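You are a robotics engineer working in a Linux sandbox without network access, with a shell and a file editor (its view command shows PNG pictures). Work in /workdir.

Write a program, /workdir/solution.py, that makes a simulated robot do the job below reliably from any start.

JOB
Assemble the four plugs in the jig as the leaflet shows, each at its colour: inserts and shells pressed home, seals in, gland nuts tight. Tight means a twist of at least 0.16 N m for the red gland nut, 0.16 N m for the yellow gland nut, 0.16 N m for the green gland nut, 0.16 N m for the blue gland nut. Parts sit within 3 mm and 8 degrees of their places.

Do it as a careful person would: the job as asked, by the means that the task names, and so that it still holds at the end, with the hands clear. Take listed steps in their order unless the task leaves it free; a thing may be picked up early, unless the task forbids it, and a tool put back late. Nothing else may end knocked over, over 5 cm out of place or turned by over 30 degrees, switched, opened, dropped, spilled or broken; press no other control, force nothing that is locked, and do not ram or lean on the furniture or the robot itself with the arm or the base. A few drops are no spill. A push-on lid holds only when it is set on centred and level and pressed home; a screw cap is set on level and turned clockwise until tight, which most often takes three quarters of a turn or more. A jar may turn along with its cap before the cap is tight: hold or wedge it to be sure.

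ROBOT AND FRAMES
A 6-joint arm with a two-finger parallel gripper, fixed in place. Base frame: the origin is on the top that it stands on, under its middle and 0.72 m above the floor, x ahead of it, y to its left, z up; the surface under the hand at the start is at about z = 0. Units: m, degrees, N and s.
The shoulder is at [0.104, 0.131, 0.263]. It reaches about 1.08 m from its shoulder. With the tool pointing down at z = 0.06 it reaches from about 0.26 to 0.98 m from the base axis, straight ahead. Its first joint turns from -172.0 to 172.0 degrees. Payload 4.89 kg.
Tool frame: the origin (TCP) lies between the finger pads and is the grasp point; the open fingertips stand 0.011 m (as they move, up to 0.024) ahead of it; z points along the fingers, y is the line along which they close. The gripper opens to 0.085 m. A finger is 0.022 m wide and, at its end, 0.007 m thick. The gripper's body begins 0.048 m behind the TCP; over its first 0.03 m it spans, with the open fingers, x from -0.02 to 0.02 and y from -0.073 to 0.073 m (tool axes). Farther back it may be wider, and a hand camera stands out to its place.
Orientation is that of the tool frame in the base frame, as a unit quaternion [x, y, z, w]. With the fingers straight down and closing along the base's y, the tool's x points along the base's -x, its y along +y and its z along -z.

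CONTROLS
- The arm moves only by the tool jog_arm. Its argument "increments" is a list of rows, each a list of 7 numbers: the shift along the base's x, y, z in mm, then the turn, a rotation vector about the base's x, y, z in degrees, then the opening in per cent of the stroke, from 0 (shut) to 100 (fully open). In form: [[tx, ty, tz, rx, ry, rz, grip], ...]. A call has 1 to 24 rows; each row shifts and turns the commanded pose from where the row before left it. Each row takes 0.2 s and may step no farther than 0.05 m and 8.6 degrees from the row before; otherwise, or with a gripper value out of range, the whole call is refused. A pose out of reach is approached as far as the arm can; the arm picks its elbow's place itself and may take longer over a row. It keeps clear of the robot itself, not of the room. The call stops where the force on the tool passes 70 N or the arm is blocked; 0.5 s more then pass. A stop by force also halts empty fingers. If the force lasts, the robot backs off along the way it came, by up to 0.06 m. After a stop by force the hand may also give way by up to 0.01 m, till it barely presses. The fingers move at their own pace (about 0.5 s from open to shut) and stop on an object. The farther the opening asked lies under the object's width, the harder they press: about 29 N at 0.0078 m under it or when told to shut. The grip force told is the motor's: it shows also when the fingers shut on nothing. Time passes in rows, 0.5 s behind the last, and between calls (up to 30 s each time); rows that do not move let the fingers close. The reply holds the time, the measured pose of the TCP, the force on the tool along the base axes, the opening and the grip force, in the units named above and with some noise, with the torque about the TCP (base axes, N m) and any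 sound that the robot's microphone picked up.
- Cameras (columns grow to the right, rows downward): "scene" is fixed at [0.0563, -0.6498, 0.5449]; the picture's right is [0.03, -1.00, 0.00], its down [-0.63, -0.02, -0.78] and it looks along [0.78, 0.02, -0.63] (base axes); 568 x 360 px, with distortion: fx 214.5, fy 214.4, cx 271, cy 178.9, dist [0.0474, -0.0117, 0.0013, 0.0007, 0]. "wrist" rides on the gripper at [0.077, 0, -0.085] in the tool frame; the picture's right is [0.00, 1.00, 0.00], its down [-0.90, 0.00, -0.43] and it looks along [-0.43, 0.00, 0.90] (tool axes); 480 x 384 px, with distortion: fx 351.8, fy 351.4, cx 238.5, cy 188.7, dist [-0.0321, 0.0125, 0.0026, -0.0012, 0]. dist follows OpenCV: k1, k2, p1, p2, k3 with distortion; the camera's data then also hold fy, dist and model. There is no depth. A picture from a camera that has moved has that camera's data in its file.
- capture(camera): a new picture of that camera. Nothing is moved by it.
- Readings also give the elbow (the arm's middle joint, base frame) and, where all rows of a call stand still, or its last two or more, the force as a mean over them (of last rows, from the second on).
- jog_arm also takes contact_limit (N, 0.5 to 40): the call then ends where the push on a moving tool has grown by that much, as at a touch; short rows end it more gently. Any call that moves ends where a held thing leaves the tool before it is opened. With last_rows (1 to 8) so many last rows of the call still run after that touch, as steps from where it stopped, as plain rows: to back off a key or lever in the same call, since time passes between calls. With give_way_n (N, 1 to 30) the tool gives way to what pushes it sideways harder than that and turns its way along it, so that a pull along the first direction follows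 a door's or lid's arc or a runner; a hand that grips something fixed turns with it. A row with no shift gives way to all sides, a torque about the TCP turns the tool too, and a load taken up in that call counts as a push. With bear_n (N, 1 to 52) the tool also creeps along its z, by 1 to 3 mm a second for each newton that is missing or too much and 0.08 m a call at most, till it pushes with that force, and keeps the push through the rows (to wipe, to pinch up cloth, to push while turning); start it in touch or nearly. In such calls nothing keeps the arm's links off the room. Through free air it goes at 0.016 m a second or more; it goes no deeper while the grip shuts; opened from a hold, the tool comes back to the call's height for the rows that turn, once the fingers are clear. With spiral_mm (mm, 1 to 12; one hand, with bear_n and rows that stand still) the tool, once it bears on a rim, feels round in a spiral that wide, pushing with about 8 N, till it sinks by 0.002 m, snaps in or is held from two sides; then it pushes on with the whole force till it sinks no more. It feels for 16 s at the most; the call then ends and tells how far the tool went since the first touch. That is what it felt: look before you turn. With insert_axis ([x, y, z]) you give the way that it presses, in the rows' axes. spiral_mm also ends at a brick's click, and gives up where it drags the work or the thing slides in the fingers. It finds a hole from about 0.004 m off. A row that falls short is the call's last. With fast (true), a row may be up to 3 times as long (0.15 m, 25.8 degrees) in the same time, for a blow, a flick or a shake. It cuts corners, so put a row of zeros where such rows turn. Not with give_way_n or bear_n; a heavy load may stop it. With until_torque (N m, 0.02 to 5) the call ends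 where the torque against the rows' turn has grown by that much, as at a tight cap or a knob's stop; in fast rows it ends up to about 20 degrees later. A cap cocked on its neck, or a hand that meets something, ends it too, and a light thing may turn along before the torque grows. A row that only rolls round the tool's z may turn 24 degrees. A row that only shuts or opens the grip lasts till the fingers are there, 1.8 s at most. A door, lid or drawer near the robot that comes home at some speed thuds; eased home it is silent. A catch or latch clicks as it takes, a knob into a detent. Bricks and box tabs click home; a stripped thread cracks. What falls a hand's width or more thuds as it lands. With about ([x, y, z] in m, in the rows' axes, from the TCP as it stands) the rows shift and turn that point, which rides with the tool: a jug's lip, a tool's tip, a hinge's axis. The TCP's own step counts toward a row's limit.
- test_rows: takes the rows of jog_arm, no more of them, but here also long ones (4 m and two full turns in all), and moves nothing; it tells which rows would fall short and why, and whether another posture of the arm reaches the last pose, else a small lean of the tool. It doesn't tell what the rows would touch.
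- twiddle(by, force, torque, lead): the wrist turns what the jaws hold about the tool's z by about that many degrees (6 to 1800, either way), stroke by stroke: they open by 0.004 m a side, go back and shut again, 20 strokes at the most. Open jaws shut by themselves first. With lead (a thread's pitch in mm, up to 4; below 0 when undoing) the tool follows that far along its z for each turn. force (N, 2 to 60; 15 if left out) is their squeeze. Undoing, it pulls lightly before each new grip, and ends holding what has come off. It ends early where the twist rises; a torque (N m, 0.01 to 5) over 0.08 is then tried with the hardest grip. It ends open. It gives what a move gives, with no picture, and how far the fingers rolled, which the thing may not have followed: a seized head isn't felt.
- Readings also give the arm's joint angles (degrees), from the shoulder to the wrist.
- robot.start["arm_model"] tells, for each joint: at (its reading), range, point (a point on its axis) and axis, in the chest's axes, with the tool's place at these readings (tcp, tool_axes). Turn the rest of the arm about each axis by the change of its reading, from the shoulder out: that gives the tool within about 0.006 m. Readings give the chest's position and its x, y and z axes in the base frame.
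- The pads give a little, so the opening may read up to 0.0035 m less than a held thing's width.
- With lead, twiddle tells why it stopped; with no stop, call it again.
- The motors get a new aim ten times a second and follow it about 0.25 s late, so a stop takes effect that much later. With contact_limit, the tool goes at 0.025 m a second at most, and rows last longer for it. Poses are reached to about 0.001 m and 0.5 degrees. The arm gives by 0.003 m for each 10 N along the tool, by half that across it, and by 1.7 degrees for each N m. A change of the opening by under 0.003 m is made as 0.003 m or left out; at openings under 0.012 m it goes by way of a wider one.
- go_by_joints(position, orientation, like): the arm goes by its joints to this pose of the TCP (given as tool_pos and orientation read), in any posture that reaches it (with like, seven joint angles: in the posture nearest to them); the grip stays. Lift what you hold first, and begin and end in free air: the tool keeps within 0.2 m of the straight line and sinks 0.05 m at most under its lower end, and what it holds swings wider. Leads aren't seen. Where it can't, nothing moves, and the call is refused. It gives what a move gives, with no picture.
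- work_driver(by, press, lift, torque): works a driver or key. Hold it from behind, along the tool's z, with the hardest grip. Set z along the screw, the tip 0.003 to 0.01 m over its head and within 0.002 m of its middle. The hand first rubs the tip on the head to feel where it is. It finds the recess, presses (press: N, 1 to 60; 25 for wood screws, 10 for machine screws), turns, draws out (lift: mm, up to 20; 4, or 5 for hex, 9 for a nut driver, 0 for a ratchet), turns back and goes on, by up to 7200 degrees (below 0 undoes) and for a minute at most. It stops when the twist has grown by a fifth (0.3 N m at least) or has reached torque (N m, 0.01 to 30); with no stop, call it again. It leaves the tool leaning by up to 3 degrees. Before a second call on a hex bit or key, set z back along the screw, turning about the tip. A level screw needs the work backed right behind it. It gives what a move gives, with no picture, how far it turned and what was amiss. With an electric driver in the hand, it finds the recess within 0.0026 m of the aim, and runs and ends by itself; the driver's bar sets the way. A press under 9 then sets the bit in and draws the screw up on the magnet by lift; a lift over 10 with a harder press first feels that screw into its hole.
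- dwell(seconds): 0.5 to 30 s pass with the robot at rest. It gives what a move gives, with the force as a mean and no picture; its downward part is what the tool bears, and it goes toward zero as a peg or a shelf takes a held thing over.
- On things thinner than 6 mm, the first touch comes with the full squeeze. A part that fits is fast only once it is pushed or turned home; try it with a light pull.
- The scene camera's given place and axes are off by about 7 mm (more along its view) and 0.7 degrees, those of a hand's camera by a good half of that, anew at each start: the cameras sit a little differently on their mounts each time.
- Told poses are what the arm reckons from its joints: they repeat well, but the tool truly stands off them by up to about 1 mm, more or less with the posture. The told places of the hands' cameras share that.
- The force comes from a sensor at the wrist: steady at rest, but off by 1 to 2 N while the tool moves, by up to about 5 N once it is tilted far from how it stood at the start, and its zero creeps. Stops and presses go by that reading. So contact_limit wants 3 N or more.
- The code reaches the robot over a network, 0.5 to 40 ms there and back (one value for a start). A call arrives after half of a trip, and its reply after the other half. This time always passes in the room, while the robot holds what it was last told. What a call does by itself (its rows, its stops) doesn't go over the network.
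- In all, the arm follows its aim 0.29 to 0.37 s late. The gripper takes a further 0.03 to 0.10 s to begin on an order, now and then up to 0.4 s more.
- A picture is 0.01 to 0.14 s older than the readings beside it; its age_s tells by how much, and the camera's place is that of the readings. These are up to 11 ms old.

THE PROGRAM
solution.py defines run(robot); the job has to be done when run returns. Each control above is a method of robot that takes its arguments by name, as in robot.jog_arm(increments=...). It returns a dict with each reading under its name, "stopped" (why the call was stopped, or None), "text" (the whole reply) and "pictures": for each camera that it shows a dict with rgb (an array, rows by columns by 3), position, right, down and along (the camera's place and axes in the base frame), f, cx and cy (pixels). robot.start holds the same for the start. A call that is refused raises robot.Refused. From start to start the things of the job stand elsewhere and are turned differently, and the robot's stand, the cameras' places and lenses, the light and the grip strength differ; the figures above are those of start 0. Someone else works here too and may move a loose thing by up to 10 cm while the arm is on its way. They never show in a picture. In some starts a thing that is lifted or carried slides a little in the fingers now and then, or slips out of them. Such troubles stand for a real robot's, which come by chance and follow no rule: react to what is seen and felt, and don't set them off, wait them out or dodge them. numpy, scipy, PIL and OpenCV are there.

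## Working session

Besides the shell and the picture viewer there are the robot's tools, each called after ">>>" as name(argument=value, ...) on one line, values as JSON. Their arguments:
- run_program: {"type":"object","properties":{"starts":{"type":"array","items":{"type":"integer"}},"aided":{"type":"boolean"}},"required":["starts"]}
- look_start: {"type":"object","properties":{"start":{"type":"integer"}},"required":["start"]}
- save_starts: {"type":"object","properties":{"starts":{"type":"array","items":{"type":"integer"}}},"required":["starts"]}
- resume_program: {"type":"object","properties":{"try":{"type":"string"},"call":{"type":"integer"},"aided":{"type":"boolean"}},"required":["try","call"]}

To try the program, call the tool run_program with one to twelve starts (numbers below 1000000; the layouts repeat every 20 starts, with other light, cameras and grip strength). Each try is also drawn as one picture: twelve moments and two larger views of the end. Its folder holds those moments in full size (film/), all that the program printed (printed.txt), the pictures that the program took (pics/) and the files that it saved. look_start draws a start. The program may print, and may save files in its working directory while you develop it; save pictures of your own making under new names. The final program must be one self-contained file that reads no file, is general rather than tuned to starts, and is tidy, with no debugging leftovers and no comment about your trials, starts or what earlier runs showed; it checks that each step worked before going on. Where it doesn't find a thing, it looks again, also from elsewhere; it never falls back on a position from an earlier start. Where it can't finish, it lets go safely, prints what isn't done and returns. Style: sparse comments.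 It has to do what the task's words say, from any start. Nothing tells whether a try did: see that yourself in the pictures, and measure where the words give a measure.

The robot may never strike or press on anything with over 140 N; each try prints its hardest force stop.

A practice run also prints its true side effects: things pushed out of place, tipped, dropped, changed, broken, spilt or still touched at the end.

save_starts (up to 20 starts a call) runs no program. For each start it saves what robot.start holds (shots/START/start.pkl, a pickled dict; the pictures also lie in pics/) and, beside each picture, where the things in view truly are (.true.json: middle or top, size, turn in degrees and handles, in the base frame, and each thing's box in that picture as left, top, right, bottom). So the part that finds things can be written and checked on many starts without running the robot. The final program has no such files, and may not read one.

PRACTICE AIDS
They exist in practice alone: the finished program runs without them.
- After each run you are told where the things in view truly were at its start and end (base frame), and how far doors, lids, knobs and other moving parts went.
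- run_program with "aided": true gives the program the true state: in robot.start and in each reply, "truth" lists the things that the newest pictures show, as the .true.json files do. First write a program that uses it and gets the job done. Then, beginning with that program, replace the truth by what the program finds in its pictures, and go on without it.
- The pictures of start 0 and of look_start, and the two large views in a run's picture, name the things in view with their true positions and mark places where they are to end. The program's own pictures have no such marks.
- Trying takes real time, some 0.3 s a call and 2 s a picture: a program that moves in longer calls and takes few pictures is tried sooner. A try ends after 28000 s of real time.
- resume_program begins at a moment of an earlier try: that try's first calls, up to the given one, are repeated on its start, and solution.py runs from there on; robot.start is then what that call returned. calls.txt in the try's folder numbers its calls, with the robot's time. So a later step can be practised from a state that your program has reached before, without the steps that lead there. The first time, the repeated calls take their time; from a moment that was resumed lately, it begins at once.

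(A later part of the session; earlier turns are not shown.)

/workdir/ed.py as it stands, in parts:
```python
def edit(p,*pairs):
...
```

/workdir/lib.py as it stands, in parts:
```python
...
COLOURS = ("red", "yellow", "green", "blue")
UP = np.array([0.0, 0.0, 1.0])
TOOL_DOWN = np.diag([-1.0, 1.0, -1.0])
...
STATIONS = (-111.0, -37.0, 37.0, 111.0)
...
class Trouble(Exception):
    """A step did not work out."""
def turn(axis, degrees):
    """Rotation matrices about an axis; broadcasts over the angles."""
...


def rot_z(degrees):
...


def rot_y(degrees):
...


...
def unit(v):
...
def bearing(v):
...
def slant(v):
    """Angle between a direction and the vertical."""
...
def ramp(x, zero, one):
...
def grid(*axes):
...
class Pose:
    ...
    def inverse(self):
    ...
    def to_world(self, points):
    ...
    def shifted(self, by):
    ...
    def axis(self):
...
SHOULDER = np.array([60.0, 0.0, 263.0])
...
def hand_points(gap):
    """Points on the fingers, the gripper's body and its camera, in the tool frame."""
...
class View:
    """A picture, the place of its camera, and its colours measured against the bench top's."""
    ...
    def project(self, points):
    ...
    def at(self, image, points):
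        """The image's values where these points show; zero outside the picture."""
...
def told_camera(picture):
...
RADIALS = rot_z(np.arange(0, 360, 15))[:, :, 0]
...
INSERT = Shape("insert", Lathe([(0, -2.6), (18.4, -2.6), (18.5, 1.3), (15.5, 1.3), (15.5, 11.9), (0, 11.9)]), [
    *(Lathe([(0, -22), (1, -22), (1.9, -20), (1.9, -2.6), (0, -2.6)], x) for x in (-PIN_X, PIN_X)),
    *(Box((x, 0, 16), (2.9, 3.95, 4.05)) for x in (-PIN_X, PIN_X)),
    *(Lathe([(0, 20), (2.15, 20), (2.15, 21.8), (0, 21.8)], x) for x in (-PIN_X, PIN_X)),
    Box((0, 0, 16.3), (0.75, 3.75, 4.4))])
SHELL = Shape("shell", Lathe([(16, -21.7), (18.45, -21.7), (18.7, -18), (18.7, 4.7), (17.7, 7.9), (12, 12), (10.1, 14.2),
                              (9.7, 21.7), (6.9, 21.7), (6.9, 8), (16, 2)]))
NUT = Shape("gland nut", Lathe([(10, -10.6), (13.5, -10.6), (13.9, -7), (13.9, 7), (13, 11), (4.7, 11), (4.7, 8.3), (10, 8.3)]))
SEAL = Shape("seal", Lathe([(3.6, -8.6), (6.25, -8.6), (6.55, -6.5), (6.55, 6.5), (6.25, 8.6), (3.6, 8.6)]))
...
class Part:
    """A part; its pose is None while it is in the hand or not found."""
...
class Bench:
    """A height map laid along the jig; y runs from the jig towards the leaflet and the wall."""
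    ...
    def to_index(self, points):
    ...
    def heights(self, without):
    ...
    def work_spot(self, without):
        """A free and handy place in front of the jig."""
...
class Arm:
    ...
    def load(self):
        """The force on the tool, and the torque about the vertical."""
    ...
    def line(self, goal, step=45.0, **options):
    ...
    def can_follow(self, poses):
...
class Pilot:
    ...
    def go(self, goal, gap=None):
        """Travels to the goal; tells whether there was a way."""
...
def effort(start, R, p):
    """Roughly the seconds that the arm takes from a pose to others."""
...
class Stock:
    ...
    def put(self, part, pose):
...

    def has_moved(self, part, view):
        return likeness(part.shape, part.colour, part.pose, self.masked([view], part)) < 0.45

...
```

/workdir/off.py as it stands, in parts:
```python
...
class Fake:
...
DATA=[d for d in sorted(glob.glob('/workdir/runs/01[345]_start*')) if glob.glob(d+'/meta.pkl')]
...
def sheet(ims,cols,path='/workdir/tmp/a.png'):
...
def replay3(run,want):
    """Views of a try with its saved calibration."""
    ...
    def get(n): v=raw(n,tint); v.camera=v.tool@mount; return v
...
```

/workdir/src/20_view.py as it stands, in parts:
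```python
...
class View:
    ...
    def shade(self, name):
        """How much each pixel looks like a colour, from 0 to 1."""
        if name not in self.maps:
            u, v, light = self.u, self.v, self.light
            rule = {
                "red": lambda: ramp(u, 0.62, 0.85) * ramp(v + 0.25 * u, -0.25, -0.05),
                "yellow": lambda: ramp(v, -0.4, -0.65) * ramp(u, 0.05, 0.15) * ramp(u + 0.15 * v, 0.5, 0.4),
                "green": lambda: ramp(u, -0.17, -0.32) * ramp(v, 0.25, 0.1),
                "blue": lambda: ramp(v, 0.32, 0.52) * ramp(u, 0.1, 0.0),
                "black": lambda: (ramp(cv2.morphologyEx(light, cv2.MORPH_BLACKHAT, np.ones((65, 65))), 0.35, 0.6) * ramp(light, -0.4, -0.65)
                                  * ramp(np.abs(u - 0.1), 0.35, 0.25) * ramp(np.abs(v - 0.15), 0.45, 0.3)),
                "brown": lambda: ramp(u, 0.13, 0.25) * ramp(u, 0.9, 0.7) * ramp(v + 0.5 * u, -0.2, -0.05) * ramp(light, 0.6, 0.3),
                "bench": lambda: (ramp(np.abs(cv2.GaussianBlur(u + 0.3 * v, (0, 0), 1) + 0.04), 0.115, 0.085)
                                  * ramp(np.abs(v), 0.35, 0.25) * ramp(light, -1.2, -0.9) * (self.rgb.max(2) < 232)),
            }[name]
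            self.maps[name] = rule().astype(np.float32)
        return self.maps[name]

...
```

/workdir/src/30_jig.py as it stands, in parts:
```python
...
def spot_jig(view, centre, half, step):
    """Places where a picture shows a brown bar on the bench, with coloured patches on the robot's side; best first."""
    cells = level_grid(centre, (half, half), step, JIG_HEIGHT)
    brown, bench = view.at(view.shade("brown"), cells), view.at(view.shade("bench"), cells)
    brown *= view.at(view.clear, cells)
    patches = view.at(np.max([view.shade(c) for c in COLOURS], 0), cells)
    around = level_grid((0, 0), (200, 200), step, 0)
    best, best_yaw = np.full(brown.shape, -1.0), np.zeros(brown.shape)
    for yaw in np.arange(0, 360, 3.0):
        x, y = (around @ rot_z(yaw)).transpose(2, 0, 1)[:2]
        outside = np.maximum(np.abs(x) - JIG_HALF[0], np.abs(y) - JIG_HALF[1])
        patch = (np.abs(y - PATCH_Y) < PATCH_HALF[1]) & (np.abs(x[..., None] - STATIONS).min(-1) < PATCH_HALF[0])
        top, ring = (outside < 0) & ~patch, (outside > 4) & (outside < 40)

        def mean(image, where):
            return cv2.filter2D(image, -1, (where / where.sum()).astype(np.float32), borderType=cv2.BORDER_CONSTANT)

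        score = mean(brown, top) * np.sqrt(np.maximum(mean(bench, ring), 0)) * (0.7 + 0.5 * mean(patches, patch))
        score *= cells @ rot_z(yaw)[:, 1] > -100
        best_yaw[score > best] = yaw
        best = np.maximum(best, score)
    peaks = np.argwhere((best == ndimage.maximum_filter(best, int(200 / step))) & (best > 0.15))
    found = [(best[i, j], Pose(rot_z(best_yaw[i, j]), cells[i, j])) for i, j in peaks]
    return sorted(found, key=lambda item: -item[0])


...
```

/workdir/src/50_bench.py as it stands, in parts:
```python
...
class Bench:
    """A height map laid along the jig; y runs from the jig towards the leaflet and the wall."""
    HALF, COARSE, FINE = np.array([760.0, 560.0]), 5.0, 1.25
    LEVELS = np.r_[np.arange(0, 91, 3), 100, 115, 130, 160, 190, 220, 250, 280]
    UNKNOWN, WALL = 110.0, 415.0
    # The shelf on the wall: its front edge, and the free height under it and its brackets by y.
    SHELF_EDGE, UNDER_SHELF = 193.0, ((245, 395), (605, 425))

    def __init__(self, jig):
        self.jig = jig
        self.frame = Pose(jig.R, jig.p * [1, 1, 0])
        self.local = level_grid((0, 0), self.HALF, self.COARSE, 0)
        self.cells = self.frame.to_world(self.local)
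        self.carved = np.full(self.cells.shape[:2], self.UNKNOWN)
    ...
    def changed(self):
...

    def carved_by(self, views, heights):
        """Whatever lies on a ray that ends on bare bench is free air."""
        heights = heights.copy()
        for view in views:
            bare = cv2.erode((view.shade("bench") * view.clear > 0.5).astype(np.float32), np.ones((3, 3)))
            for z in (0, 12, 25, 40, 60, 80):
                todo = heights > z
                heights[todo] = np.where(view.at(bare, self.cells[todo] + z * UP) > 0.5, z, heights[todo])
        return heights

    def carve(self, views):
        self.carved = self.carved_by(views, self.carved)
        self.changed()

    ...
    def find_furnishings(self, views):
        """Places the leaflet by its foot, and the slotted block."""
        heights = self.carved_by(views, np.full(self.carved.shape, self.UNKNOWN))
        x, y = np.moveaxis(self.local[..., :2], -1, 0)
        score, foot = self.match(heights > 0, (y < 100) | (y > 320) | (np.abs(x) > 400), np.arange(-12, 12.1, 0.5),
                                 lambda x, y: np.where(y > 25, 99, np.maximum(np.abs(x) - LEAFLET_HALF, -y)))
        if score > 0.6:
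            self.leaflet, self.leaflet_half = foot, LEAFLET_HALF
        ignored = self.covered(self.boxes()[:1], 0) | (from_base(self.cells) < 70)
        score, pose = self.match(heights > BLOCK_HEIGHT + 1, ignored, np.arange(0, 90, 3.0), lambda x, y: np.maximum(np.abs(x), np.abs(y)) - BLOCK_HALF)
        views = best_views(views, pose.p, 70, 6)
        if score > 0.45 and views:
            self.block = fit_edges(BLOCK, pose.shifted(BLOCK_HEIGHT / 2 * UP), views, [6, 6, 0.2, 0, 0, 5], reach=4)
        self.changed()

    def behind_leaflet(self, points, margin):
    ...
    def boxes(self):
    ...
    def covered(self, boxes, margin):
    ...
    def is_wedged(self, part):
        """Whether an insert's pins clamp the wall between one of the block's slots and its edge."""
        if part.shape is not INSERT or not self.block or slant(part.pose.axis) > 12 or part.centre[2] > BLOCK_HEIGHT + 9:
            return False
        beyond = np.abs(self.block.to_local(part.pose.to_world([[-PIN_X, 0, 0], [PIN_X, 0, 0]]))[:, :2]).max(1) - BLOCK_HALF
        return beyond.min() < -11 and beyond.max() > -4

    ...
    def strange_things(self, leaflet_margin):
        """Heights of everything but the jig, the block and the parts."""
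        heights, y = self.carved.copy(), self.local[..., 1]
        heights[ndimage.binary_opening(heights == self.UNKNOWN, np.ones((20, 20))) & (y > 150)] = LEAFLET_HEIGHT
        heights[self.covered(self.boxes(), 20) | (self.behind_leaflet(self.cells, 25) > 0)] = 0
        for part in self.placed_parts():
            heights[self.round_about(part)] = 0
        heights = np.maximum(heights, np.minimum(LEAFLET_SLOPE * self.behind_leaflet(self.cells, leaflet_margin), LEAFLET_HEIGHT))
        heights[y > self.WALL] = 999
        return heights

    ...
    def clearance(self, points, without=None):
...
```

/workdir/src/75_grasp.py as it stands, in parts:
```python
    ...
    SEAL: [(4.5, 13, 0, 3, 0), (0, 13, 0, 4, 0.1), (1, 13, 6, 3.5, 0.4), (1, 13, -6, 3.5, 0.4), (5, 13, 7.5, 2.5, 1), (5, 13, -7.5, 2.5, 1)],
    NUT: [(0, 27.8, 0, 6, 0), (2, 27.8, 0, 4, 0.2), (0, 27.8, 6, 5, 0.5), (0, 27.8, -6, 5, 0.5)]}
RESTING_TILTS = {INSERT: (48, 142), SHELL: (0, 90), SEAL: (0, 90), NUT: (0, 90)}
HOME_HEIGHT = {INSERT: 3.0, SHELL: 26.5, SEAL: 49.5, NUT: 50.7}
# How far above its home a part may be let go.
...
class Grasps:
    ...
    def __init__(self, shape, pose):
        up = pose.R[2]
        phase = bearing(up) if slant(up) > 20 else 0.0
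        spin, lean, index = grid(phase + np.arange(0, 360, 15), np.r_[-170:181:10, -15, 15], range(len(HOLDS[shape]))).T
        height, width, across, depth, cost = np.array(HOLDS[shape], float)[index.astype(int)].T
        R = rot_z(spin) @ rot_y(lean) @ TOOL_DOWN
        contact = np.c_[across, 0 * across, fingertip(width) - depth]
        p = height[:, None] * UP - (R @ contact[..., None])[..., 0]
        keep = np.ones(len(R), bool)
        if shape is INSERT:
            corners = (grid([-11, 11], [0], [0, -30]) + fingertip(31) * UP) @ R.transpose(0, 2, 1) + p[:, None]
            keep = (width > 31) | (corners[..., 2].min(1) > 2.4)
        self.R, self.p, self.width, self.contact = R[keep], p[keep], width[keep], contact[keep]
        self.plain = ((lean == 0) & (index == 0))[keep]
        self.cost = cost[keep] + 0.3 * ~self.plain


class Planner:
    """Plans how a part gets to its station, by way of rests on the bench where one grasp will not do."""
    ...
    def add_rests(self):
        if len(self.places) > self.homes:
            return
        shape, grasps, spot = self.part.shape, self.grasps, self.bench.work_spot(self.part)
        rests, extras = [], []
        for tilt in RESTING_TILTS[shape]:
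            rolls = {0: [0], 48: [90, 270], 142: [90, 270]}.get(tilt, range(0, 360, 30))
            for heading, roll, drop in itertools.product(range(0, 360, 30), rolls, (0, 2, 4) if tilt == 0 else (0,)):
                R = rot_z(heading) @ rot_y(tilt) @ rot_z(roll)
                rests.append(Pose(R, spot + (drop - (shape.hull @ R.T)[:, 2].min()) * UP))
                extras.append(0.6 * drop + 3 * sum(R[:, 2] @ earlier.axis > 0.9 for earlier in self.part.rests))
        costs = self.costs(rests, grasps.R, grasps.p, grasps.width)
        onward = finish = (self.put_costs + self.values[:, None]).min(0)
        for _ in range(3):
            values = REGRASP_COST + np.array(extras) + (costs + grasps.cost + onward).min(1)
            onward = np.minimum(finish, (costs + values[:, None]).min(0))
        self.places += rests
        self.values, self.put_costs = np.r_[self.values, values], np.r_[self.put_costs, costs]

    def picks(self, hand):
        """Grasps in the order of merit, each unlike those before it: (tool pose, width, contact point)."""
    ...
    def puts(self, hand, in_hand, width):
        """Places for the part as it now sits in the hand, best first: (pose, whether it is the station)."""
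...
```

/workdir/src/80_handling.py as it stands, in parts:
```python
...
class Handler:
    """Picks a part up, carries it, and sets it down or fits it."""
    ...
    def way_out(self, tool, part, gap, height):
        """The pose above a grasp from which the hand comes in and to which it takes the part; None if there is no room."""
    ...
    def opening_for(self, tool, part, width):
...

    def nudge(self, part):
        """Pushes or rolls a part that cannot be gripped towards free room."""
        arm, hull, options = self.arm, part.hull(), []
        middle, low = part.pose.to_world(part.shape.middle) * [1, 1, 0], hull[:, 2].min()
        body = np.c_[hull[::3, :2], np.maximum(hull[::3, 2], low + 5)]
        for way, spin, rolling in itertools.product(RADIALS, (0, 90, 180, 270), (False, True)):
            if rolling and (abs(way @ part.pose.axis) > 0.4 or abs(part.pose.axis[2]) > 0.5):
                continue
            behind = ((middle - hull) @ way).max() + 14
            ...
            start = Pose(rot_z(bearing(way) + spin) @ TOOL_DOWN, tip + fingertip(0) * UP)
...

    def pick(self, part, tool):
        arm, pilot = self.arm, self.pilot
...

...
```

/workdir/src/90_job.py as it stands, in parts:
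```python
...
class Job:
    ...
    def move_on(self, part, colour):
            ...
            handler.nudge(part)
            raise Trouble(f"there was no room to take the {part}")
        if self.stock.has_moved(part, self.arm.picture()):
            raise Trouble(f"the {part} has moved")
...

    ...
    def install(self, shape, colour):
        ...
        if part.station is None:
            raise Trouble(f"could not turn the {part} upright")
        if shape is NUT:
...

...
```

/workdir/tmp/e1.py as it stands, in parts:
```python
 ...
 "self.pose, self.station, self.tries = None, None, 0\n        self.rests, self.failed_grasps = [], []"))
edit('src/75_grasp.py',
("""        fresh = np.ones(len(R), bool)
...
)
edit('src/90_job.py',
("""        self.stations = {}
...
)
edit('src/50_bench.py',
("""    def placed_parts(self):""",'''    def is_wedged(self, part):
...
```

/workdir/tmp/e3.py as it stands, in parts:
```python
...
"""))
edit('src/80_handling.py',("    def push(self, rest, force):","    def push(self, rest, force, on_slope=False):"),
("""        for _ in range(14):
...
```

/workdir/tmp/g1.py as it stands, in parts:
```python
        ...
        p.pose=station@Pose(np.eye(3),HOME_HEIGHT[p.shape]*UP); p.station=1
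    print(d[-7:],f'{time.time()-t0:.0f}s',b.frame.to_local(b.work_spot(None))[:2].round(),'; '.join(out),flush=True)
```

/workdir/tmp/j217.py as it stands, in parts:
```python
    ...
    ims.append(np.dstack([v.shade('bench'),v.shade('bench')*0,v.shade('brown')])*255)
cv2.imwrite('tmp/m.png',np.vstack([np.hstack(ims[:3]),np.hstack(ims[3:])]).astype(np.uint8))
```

```bash
cd /workdir; cat > tmp/nr.sh <<'E'
#!/bin/bash
# the located line before each "no room"
for d in /workdir/runs/$1_*; do awk -v s=${d##*_} '/^== located/{l=$0} /^== dumped/{n=$3} /^PRINT Trouble: there was no room/{sub(/== located /,"",l); sub(/err \[.*\] /,"",l); print s,n,l}' $d/log.txt; done
E
chmod +x tmp/nr.sh; tmp/nr.sh 055 | awk '{k=$1" "$3" "$4" "$NF; if(!(k in s)||s[k]<2){print} s[k]++}' | cut -c1-120
```

```text
start2000 845 red shell <634.6 -590.1 18.9 tilt 123.0 x@-84> true tilt 122
start2001 292 green insert <752.4 -314.7 16.3 tilt 51.6 x@-109> true tilt 52
start2001 1006 yellow gland nut <607.7 -309.4 10.9 tilt 177.7 x@-180> true tilt 180
start2001 1066 green gland nut <671.4 -301.9 13.8 tilt 90.6 x@-109> true tilt 90
start2001 1231 yellow gland nut <567.7 -308.4 11.1 tilt 178.0 x@180> true tilt 180
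start2001 1259 green gland nut <670.9 -301.2 13.9 tilt 90.0 x@-141> true tilt 90
start2001 1495 yellow gland nut <618.4 -311.4 11.4 tilt 178.8 x@-180> 
start2003 649 red shell <47.2 -518.6 20.3 tilt 122.0 x@-131> true tilt 122
start2003 827 red shell <170.2 -769.3 20.2 tilt 121.7 x@180> true tilt 122
start2005 224 blue insert <670.0 -387.5 19.0 tilt 106.9 x@68> true tilt 106
start2005 238 blue insert <674.5 -394.0 18.6 tilt 106.8 x@30> true tilt 106
start2005 1782 red gland nut <601.5 -1.1 14.3 tilt 90.3 x@-52> true tilt 90
start2005 1944 red gland nut <601.2 -1.1 14.9 tilt 90.6 x@-36> true tilt 90
start2006 687 red shell <44.1 -502.9 19.1 tilt 122.6 x@-129> true tilt 122
start2006 702 red shell <30.1 -467.0 19.1 tilt 123.0 x@158> true tilt 122
start2006 940 yellow gland nut <360.8 -373.2 10.9 tilt 179.3 x@180> true tilt 180
start2006 1001 green gland nut <410.5 -358.9 10.7 tilt 177.8 x@180> true tilt 180
start2006 1059 blue gland nut <438.7 -225.8 10.5 tilt 178.9 x@180> 
start2006 1074 yellow gland nut <425.2 -313.2 11.0 tilt 178.8 x@-180> 
start2006 1088 yellow gland nut <453.3 -342.2 10.7 tilt 177.7 x@-180> 
start2006 1103 green gland nut <377.5 -377.9 10.6 tilt 178.6 x@-180> 
start2006 1117 green gland nut <396.2 -344.8 10.8 tilt 178.8 x@-180> 
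start2006 1131 blue gland nut <471.5 -244.9 10.3 tilt 178.2 x@-180> 
start2006 1146 blue gland nut <490.7 -212.1 10.4 tilt 178.7 x@-180> 
start2006 1175 yellow gland nut <446.0 -294.1 10.6 tilt 178.4 x@180> 
start2006 1189 green gland nut <423.6 -372.0 10.1 tilt 177.9 x@180> 
start2006 1203 green gland nut <442.7 -339.2 10.9 tilt 178.9 x@-180> true tilt 180
start2006 1217 blue gland nut <518.7 -240.5 10.8 tilt 178.2 x@180> true tilt 180
start2006 1231 blue gland nut <538.2 -209.1 10.6 tilt 178.7 x@180> true tilt 180
start2006 1245 yellow gland nut <419.0 -266.9 10.7 tilt 177.9 x@180> true tilt 180
start2006 1274 green gland nut <413.5 -368.2 10.9 tilt 178.0 x@180> 
start2006 1303 blue gland nut <566.1 -237.2 10.6 tilt 178.1 x@180> 
start2009 475 yellow shell <312.3 -757.0 19.8 tilt 119.2 x@32> true tilt 118
start2009 879 red shell <152.8 -499.4 19.8 tilt 122.3 x@78> true tilt 122
start2009 1249 blue shell <69.0 -716.3 20.0 tilt 121.1 x@156> true tilt 122
start2009 1312 red shell <151.3 -414.2 19.8 tilt 122.3 x@36> true tilt 122
start2009 1341 yellow shell <50.2 -523.6 19.8 tilt 123.2 x@-160> true tilt 122
start2009 1429 yellow shell <149.5 -422.3 19.6 tilt 123.1 x@108> true tilt 122
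start2009 1490 blue shell <39.4 -540.9 19.6 tilt 122.7 x@102> true tilt 122
start2009 1505 blue shell <28.2 -580.1 19.0 tilt 120.0 x@84> true tilt 119
start2009 1548 yellow shell <118.1 -396.1 19.2 tilt 119.6 x@109> true tilt 119
start2009 1593 blue shell <-13.8 -645.0 19.2 tilt 119.4 x@-160> true tilt 119
start2016 2315 yellow gland nut <538.7 -11.5 10.5 tilt 177.9 x@-180> true tilt 180
start2016 2329 yellow gland nut <572.0 -32.1 10.7 tilt 178.0 x@180> 
start2016 2344 yellow gland nut <544.8 -3.8 10.4 tilt 178.6 x@180> true tilt 180
start2016 2359 yellow gland nut <573.6 -31.9 10.8 tilt 178.7 x@-180> 
start2017 923 red gland nut <625.7 86.6 11.5 tilt 178.3 x@-180> true tilt 180
start2017 1194 red gland nut <662.8 96.0 11.0 tilt 179.0 x@180> 
start2017 1209 red gland nut <672.5 133.5 11.0 tilt 178.9 x@-180> true tilt 180
start2017 1238 red gland nut <732.1 141.9 10.9 tilt 177.3 x@180> 
start2017 1246 red gland nut <732.1 141.8 10.8 tilt 177.9 x@-180> 
start215 1013 green gland nut <707.4 -95.0 10.7 tilt 177.6 x@-180> true tilt 180
start215 1027 green gland nut <678.6 -66.9 11.5 tilt 178.8 x@-180> true tilt 180
start215 1056 green gland nut <673.4 -59.0 11.4 tilt 178.7 x@-180> 
start216 919 blue gland nut <972.0 -495.5 14.0 tilt 91.0 x@-146> true tilt 90
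start216 927 blue gland nut <971.6 -495.7 14.0 tilt 91.2 x@-151> true tilt 90
start217 522 yellow shell <896.3 -473.7 21.7 tilt 0.4 x@-0> true tilt 0
start217 814 red shell <694.5 -568.1 22.0 tilt 0.3 x@-0> true tilt 0
start217 822 red shell <694.6 -568.2 21.8 tilt 0.3 x@0> true tilt 0
```

```bash
cd /workdir; cat >> off.py <<'E'
def state(path):
    d=pickle.load(open(path,'rb')); P=lambda p:p and Pose(*p)
    b=Bench(P(d['jig'])); b.leaflet,b.leaflet_half,b.block,b.carved=P(d['leaflet']),d['leaflet_half'],P(d['block']),d['carved'].astype(float)
    b.parts=[Part(shape,'black' if shape is SEAL else colour) for shape in (INSERT,SHELL,SEAL,NUT) for colour in COLOURS]
    for p,(pose,st) in zip(b.parts,d['parts']): p.pose,p.station=P(pose),st
    part=b.parts[d['part']]; part.tries=d.get('tries',1); part.rests=[P(x) for x in d.get('rests',[])]
    station=b.jig@Pose(np.eye(3),[STATIONS[COLOURS.index(part.colour) if part.colour in COLOURS else 0],0,0])
    return b,part,station,P(d['aim'])
def bench_map(b,part,k=2.5):
    h=b.heights(None); im=cv2.applyColorMap((np.sqrt(np.clip(h,0,280)/280)*255).astype(np.uint8),cv2.COLORMAP_VIRIDIS)
    for p,c in((part.centre,(0,0,255)),(b.work_spot(part),(255,255,255)),(SHOULDER,(0,255,255))):
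        i,j=b.to_index(np.array(p,float)); cv2.circle(im,(int(j),int(i)),22,c,3)
    im=im.transpose(1,0,2)[::-1]; return cv2.resize(im,None,fx=1/k,fy=1/k,interpolation=cv2.INTER_AREA)
E
cat > tmp/maps.py <<'E'
from off import *
ims=[]
for s in sys.argv[1:]:
    r,n=s.split(':'); b,part,_,_=state(f'runs/{r}/state_{n}.pkl'); im=np.ascontiguousarray(bench_map(b,part)); cv2.putText(im,s[9:],(5,20),0,0.6,(255,255,255),2); ims.append(im)
sheet(ims,3,'tmp/m.png')
E
python tmp/maps.py 055_start2000:845 055_start2001:1066 055_start2003:827 055_start2005:1782 055_start2009:879 055_start2017:923 055_start215:1013 055_start216:919 055_start217:814
```

```text
(no output)
```

View /workdir/tmp/m.png

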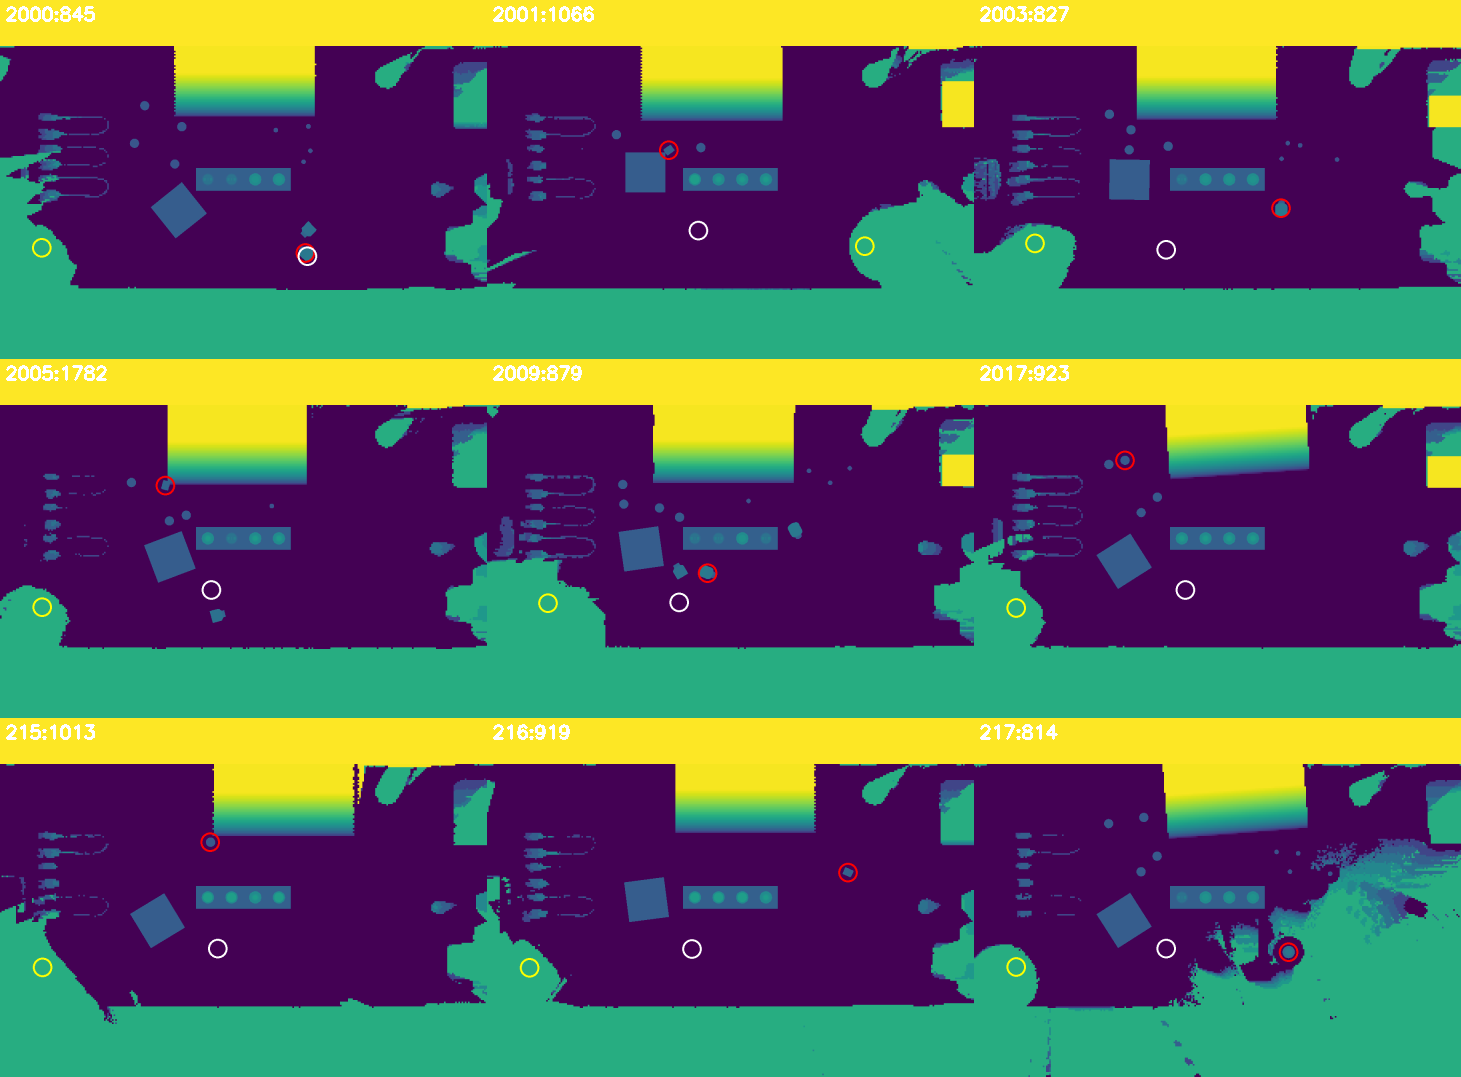

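```bash
cd /workdir; cat > tmp/g217.py <<'E'
from off import *
V=[v for v in replay3('runs/055_start217',lambda r:r['tag'] in('take','locate','has_moved')) if np.linalg.norm(v.project(np.array([694,-568,22.]))-[240,190])<190]
seen=[]
for v in V:
    if all(np.linalg.norm(v.camera.p-w.camera.p)>60 for w in seen): seen.append(v)
print(len(V),len(seen),seen[0].bench_tint)
ims=[]
for v in seen[:12]:
    im=np.ascontiguousarray(v.rgb[:,:,::-1].astype(np.uint8)); cv2.putText(im,f'{v.n} {v.tag}',(5,20),0,0.7,(255,0,255),2); ims.append(cv2.resize(im,None,fx=.75,fy=.75))
sheet(ims,4,'tmp/m.png')
E
python tmp/g217.py
```

```text
24 9 [ 0.  -0.2  5.3]
```

View /workdir/tmp/m.png

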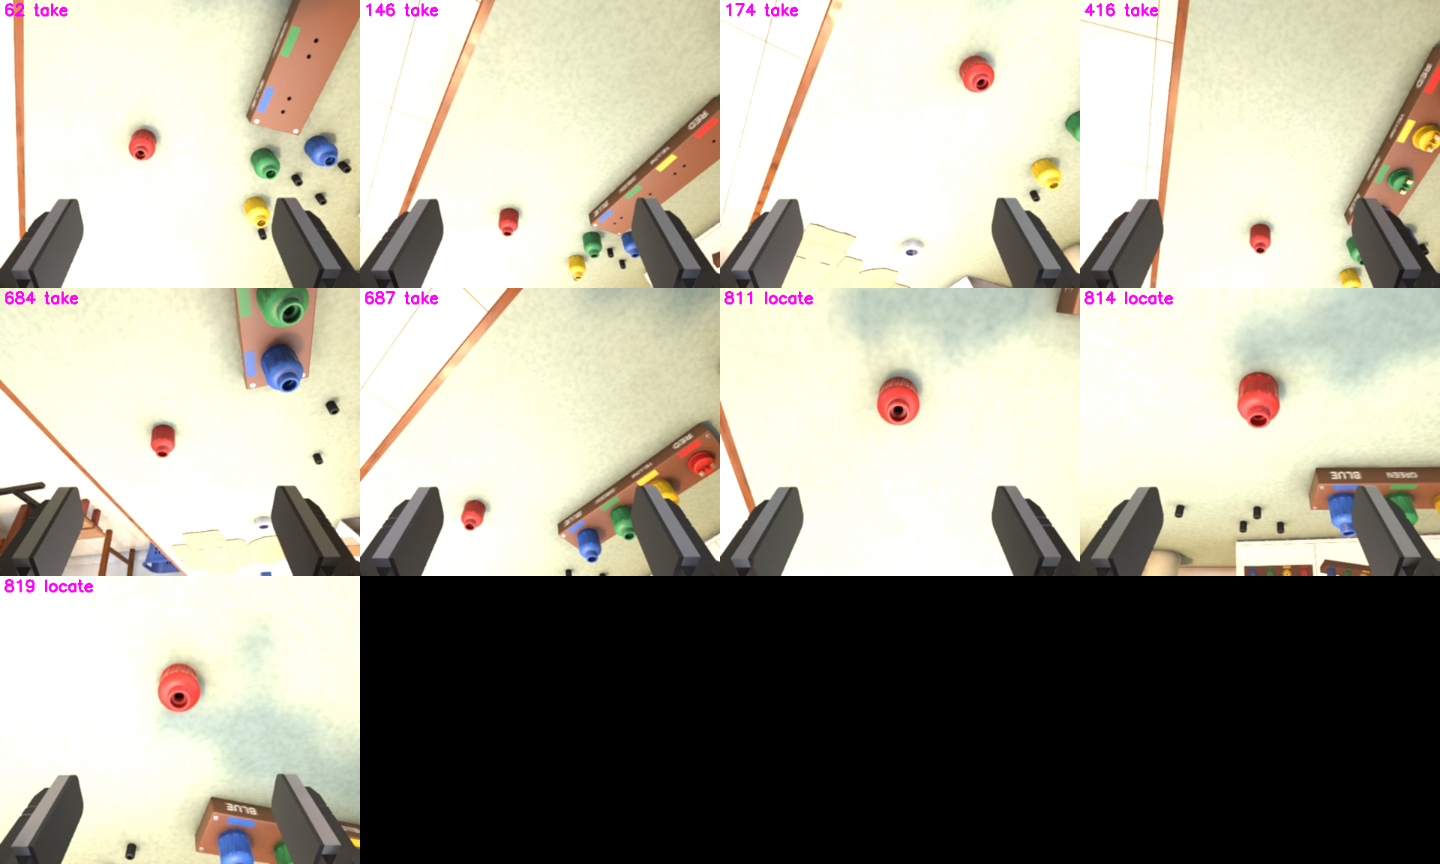

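```bash
cd /workdir; cat > tmp/glare.py <<'E'
from off import *
warnings.simplefilter('ignore')
J={int(d.split('start')[1])%20:Pose(*pickle.load(open(d+'/meta.pkl','rb'))['jig']) for d in DATA}
done=set(); out=[]
for run in sorted(glob.glob('runs/0[1-5]*_start*'),reverse=True):
    s=int(run.split('start')[1]); fs=sorted(glob.glob(run+'/pics/*_wrist.json'),key=lambda f:int(f.split('/')[-1].split('_')[0]))[:24]
    if s in done or len(fs)<20: continue
    done.add(s); fr=Pose(J[s%20].R,J[s%20].p*[1,1,0])
    zones={'front':grid(np.arange(-100,420,20),np.arange(-280,-80,20),[0]),'mid':grid(np.arange(-400,420,20),np.arange(60,160,20),[0]),'back':grid(np.r_[-380:-260:20,260:380:20],np.arange(180,320,20),[0])}
    r={}
    V=[]
    for f in fs:
        d=json.load(open(f)); d['rgb']=cv2.imread(f[:-5]+'.png')[:,:,::-1]; v=View.__new__(View); v.camera=told_camera(d); v.K=np.array([[d['f'],0,d['cx']],[0,d['fy'],d['cy']],[0,0,1.]]); v.dist=np.array(d['dist']); v.m=d['rgb'].max(2).astype('f4'); V.append(v)
    for k,z in zones.items():
        vals=np.array([v.at(v.m,fr.to_world(z)) for v in V]); vals[vals<90]=np.nan; r[k]=np.nanpercentile(np.nanmedian(vals,0),90)
    out.append((max(r.values()),s,{k:int(x) for k,x in r.items()}))
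out.sort(reverse=True); print(len(out))
for o in out[:14]: print(o[1:])
print(np.percentile([o[0] for o in out],[10,50,75,90]))
E
python tmp/glare.py
```

```text
Traceback (most recent call last):
  File "/workdir/tmp/glare.py", line 16, in <module>
    out.append((max(r.values()),s,{k:int(x) for k,x in r.items()}))
                                     ~~~^^^
ValueError: cannot convert float NaN to integer
```

```bash
cd /workdir; sed -i 's/r\[k\]=np.nanpercentile(np.nanmedian(vals,0),90)/r[k]=np.nan_to_num(np.nanpercentile(np.nanmedian(vals,0),90))/' tmp/glare.py; python tmp/glare.py
```

```text
88
(217, {'front': 255, 'mid': 245, 'back': 234})
(55, {'front': 203, 'mid': 193, 'back': 252})
(206, {'front': 219, 'mid': 182, 'back': 248})
(19, {'front': 248, 'mid': 183, 'back': 158})
(210, {'front': 245, 'mid': 206, 'back': 198})
(1016, {'front': 244, 'mid': 213, 'back': 206})
(1008, {'front': 239, 'mid': 235, 'back': 223})
(213, {'front': 239, 'mid': 196, 'back': 149})
(15, {'front': 190, 'mid': 163, 'back': 229})
(218, {'front': 226, 'mid': 213, 'back': 209})
(100, {'front': 225, 'mid': 173, 'back': 169})
(58, {'front': 223, 'mid': 185, 'back': 166})
(3, {'front': 221, 'mid': 200, 'back': 185})
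(222, {'front': 216, 'mid': 136, 'back': 122})
[154.2 182.8 200.5 227.6]
```

```bash
cd /workdir; grep -h "^== located" runs/055_*/log.txt | grep "true tilt" | awk '{n=$3; if(n!="seal") n=$4; print n, int(($NF+2)/4)*4}' | sort | uniq -c | awk '{printf "%s %s:%s; ", $2,$3,$1}'; echo
python - <<'E'
from ed import edit
edit('src/20_view.py',('''                                  * ramp(np.abs(v), 0.35, 0.25) * ramp(light, -1.2, -0.9) * (self.rgb.max(2) < 232)),
''','''                                  * ramp(np.abs(v), 0.35, 0.25) * ramp(light, -1.2, -0.9) * (self.rgb.max(2) < 232)),
                "glare": lambda: (self.rgb.max(2) >= 232) & ((self.rgb.min(2) > 200) | ((np.abs(u + 0.3 * v) < 0.12) & (np.abs(v) < 0.25))),
'''))
edit('src/30_jig.py',('view.at(view.shade("bench"), cells)','view.at(view.shade("bench") + 0.4 * view.shade("glare"), cells)'))
edit('src/50_bench.py',('''    def carved_by(self, views, heights):
        """Whatever lies on a ray that ends on bare bench is free air."""
        heights = heights.copy()
        for view in views:
            bare = cv2.erode((view.shade("bench") * view.clear > 0.5).astype(np.float32), np.ones((3, 3)))
            for z in (0, 12, 25, 40, 60, 80):
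                todo = heights > z
                heights[todo] = np.where(view.at(bare, self.cells[todo] + z * UP) > 0.5, z, heights[todo])
        return heights

    def carve(self, views):
        self.carved = self.carved_by(views, self.carved)
''','''    def carved_by(self, views, heights, white_from):
        """Whatever lies on a ray that ends on bare bench is free air. Glare counts as bench up to the y where white things may stand."""
        heights = heights.copy()
        for view, (glare, limit) in itertools.product(views, ((0, np.inf), (1, white_from))):
            bare = cv2.erode(((view.shade("bench") + glare * view.shade("glare")) * view.clear > 0.5).astype(np.float32), np.ones((3, 3)))
            for z in (0, 12, 25, 40, 60, 80):
                todo = (heights > z) & (self.local[..., 1] < limit)
                heights[todo] = np.where(view.at(bare, self.cells[todo] + z * UP) > 0.5, z, heights[todo])
        return heights

    def carve(self, views):
        self.carved = self.carved_by(views, self.carved, 270)
'''),("np.full(self.carved.shape, self.UNKNOWN))\n        x, y","np.full(self.carved.shape, self.UNKNOWN), 150)\n        x, y"),
("    UNKNOWN, WALL = 110.0, 415.0\n","    UNKNOWN, FRONT, WALL = 110.0, -325.0, 415.0\n"),
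("        heights[self.covered(self.boxes(), 20) | (self.behind_leaflet(self.cells, 25) > 0)] = 0\n","        heights[self.covered(self.boxes(), 20) | (self.behind_leaflet(self.cells, 25) > 0) | (y < self.FRONT)] = 0\n"))
edit('src/75_grasp.py',("""    NUT: [(0, 27.8, 0, 6, 0), (2, 27.8, 0, 4, 0.2), (0, 27.8, 6, 5, 0.5), (0, 27.8, -6, 5, 0.5)]}
RESTING_TILTS = {INSERT: (48, 142), SHELL: (0, 90), SEAL: (0, 90), NUT: (0, 90)}
""","""    NUT: [(0, 27.8, 0, 6, 0), (2, 27.8, 0, 4, 0.2), (-3, 27.8, 0, 3.5, 0.3), (0, 27.8, 6, 5, 0.5), (0, 27.8, -6, 5, 0.5)]}
# The tilts at which a part may be set down, and those at which it then comes to rest.
RESTING_TILTS = {INSERT: {48: 48, 142: 142}, SHELL: {0: 0, 18: 0, 122: 122}, SEAL: {0: 0, 90: 90}, NUT: {0: 0, 20: 0, 90: 90, 110: 90}}
"""),("""        rests, extras = [], []
        for tilt in RESTING_TILTS[shape]:
            rolls = {0: [0], 48: [90, 270], 142: [90, 270]}.get(tilt, range(0, 360, 30))
            for heading, roll, drop in itertools.product(range(0, 360, 30), rolls, (0, 2, 4) if tilt == 0 else (0,)):
                R = rot_z(heading) @ rot_y(tilt) @ rot_z(roll)
                rests.append(Pose(R, spot + (drop - (shape.hull @ R.T)[:, 2].min()) * UP))
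                extras.append(0.6 * drop + 3 * sum(R[:, 2] @ earlier.axis > 0.9 for earlier in self.part.rests))
""","""        rests, extras, settled, index = [], [], [], {}
        for tilt, final in RESTING_TILTS[shape].items():
            rolls = [90, 270] if shape is INSERT else np.arange(0, 360 if tilt else 1, 30) - grasps.phase
            for heading, roll, drop in itertools.product(range(0, 360, 30), rolls, (0,) if tilt else (0, 2, 4)):
                R = rot_z(heading) @ rot_y(tilt) @ rot_z(roll)
                settled.append(index.setdefault((final, heading, roll) if final else 0, len(rests)))
                rests.append(Pose(R, spot + (drop - (shape.hull @ R.T)[:, 2].min()) * UP))
                extras.append(0.6 * drop + 0.05 * abs(tilt - final) + 3 * sum(R[:, 2] @ earlier.axis > 0.98 for earlier in self.part.rests))
"""),("(costs + grasps.cost + onward).min(1)\n","(costs + grasps.cost + onward).min(1)[settled]\n"),
("""        phase = bearing(up) if slant(up) > 20 else 0.0
        spin, lean, index = grid(phase +""","""        self.phase = bearing(up) if slant(up) > 20 else 0.0
        spin, lean, index = grid(self.phase +"""))
s=open('src/80_handling.py').read()
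a,b=s.index('    def nudge(self, part):'),s.index('    def pick(self, part, tool):')
s=s[:a]+'''    def strokes(self, part):
        """Ways to push a part from behind or roll it from above with the shut fingers: (merit, start pose, direction, whether it rolls)."""
        bench, hull, hand = self.bench, part.hull(), hand_points(0)
        middle, low, top = part.pose.to_world(part.shape.middle) * [1, 1, 0], hull[:, 2].min(), hull[:, 2].max()
        body = np.c_[hull[::3, :2], np.maximum(hull[::3, 2], low + 5)]
        homeward = unit(bench.work_spot(part) - middle)
        for way, rolling in itertools.product(RADIALS, (False, True)):
            if rolling and (abs(way @ part.pose.axis) > 0.4 or abs(part.pose.axis[2]) > 0.6):
                continue
            if bench.clearance(body + way * np.array([8, 20, 35])[:, None, None], part).min() < -0.7:
                continue
            gain = bench.clearance(middle + way * (20 if rolling else 35) + np.outer([low + 5, 45, 80], UP), part).clip(0, 60).mean()
            azimuth, lean, spin = np.r_[grid([0], [0], range(0, 360, 90)), grid(range(0, 360, 45), (25, 45), range(0, 360, 90))].T
            R = rot_z(bearing(way) + azimuth) @ rot_y(lean) @ rot_z(spin) @ TOOL_DOWN
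            points = hand @ R.transpose(0, 2, 1)
            lowest = points[..., 2:] < points[..., 2:].min(1, keepdims=True) + 0.1
            p = middle + (top if rolling else low + 4) * UP - (points * lowest).sum(1) / lowest.sum(1)
            if not rolling:
                points += p[:, None]
                p -= (np.where(points[..., 2] < top + 8, points @ way, -np.inf).max(1, keepdims=True) - (hull @ way).min() + 3) * way
            room = bench.room(R[:, None], p[:, None] + np.outer((0, 15, 30, 45), way), hand, part).min(1)
            merit = gain + 6 * way @ homeward + np.minimum(room, 6) - lean / 8 - effort(self.arm.aim, R, p)
            yield from ((merit[i], Pose(R[i], p[i]), way, rolling) for i in np.argsort(np.where(room > 1, -merit, np.inf))[:2] if room[i] > 1)

    def nudge(self, part):
        """Moves a part that cannot be gripped towards free room."""
        arm = self.arm
        for _, start, way, rolling in sorted(self.strokes(part), key=first, reverse=True)[:14]:
            end = start.shifted((26 if rolling else 45) * way - 0.5 * rolling * UP)
            above, beyond = (self.way_out(pose, part, 0.0, 90) for pose in (start, end))
            if above and beyond and self.pilot.go(above, 0.0) and arm.can_follow([start, end, beyond]):
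                arm.line(start.shifted(-3 * rolling * UP), 10, contact_limit=4)
                arm.line(arm.aim.shifted(end.p - start.p), 5, contact_limit=10)
                arm.line(beyond, 15)
                self.stock.put(part, part.pose.shifted((15 if rolling else 36) * way))
                return
        raise Trouble(f"there is no room to take the {part}")

'''+s[b:]
open('src/80_handling.py','w').write(s)
edit('src/90_job.py',("""            raise Trouble(f"there was no room to take the {part}")
""","""            return False
"""),('''f"could not turn the {part} upright"''','''f"could not bring the {part} to its plug"'''))
E
./build.sh
cat > tmp/plans.py <<'E'
from off import *
import time
class FakeArm: pass
def test(path):
    b,part,station,aim=state(path); part.rests=[]; steps=[]; t0=time.time()
    if part.pose is None: return
    h=Handler.__new__(Handler); h.bench=b; h.arm=FakeArm(); h.arm.aim=aim; head=f'{path[9:-4]} {part} {slant(part.pose.axis):.0f}'
    for k in range(6):
        pl=Planner(b,part,station)
        r=next((r for r in pl.picks(aim) if h.way_out(r[0],part,h.opening_for(r[0],part,r[1]),max(55,part.hull()[:,2].max()+10))),None)
        if r is None:
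            o=[x for x in sorted(h.strokes(part),key=first,reverse=True)[:14] if h.way_out(x[1],part,0,90) and h.way_out(x[1].shifted(x[2]*(26 if x[3] else 45)),part,0,90)]
            if not o: steps.append('STUCK'); break
            _,s,way,roll=o[0]; steps.append(f'{"roll" if roll else "push"}({bearing(way@b.frame.R):.0f},lean {slant(-s.axis):.0f})'); part.pose=part.pose.shifted((15 if roll else 36)*way); b.changed(); continue
        tool,w,c=r; inh=tool.inverse()@part.pose
        place,home=next(pl.puts(tool,inh,w))
        steps.append('HOME' if home else f"[{slant(-tool.axis):.0f}->{slant(place.axis):.0f} tool {slant(-(place@inh.inverse()).axis):.0f}]")
        if home: break
        part.rests.append(place); t=round(float(slant(place.axis))); f=RESTING_TILTS[part.shape][t]
        R=turn(np.cross(UP,place.axis),f-t)@place.R if f!=t else place.R
        part.pose=Pose(R,np.r_[place.p[:2],-(part.shape.hull@R.T)[:,2].min()]); b.changed()
    print(head,*steps,f'{time.time()-t0:.0f}s',flush=True)
L=sys.argv[2:]
for s in L[int(sys.argv[1])::2]:
    r,n=s.split(':'); test(f'runs/055_start{r}/state_{n}.pkl')
E
L="2000:845 2001:1006 2001:1066 2003:649 2003:827 2005:1782 2006:687 2006:940 2009:475 2009:879 2009:1593 2016:2315 2017:923 2017:1246 215:1013 216:919 2005:224 2001:292"
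(python tmp/plans.py 0 $L > tmp/o0.txt 2>&1 & python tmp/plans.py 1 $L > tmp/o1.txt 2>&1; wait); cat tmp/o0.txt tmp/o1.txt
```

```text
gland 0:40; gland 180:26; gland 92:18; insert 0:44; insert 108:5; insert 144:13; insert 48:10; insert 52:1; seal 0:61; seal 180:1; seal 92:4; shell 0:67; shell 120:23; shell 124:224; shell 180:1; 
start2000/state_845 red shell 123 [3->122 tool 2] [62->18 tool 42] HOME 28s
start2001/state_1066 green gland nut 91 push(-45,lean 0) [31->20 tool 40] HOME 72s
start2003/state_827 red shell 122 push(-75,lean 0) push(105,lean 0) push(-75,lean 0) push(105,lean 0) push(-75,lean 0) push(105,lean 0) 84s
start2006/state_687 red shell 123 roll(45,lean 0) roll(45,lean 0) push(15,lean 0) push(30,lean 0) push(15,lean 0) push(15,lean 0) 79s
start2009/state_475 yellow shell 119 push(-75,lean 25) [59->18 tool 42] HOME 23s
start2009/state_1593 blue shell 119 [42->18 tool 63] HOME 12s
start2017/state_923 red gland nut 178 [22->110 tool 50] [40->20 tool 30] HOME 69s
start215/state_1013 green gland nut 178 [38->110 tool 30] [30->20 tool 40] HOME 62s
start2005/state_224 blue insert 107 roll(-60,lean 0) [27->142 tool 33] [52->48 tool 42] HOME 11s
start2001/state_1006 yellow gland nut 178 [28->110 tool 40] [30->20 tool 40] HOME 74s
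start2003/state_649 red shell 122 [2->122 tool 2] [62->18 tool 42] HOME 26s
start2005/state_1782 red gland nut 90 roll(-105,lean 25) [52->20 tool 21] HOME 69s
start2006/state_940 yellow gland nut 179 [21->110 tool 50] [30->20 tool 40] HOME 64s
start2009/state_879 red shell 122 [62->18 tool 42] HOME 13s
start2016/state_2315 yellow gland nut 178 [38->110 tool 30] [30->20 tool 40] HOME 62s
start2017/state_1246 red gland nut 178 [22->110 tool 50] [30->20 tool 40] HOME 69s
start216/state_919 blue gland nut 91 roll(165,lean 45) roll(165,lean 45) [41->20 tool 30] HOME 96s
start2001/state_292 green insert 52 push(0,lean 0) HOME 5s
```

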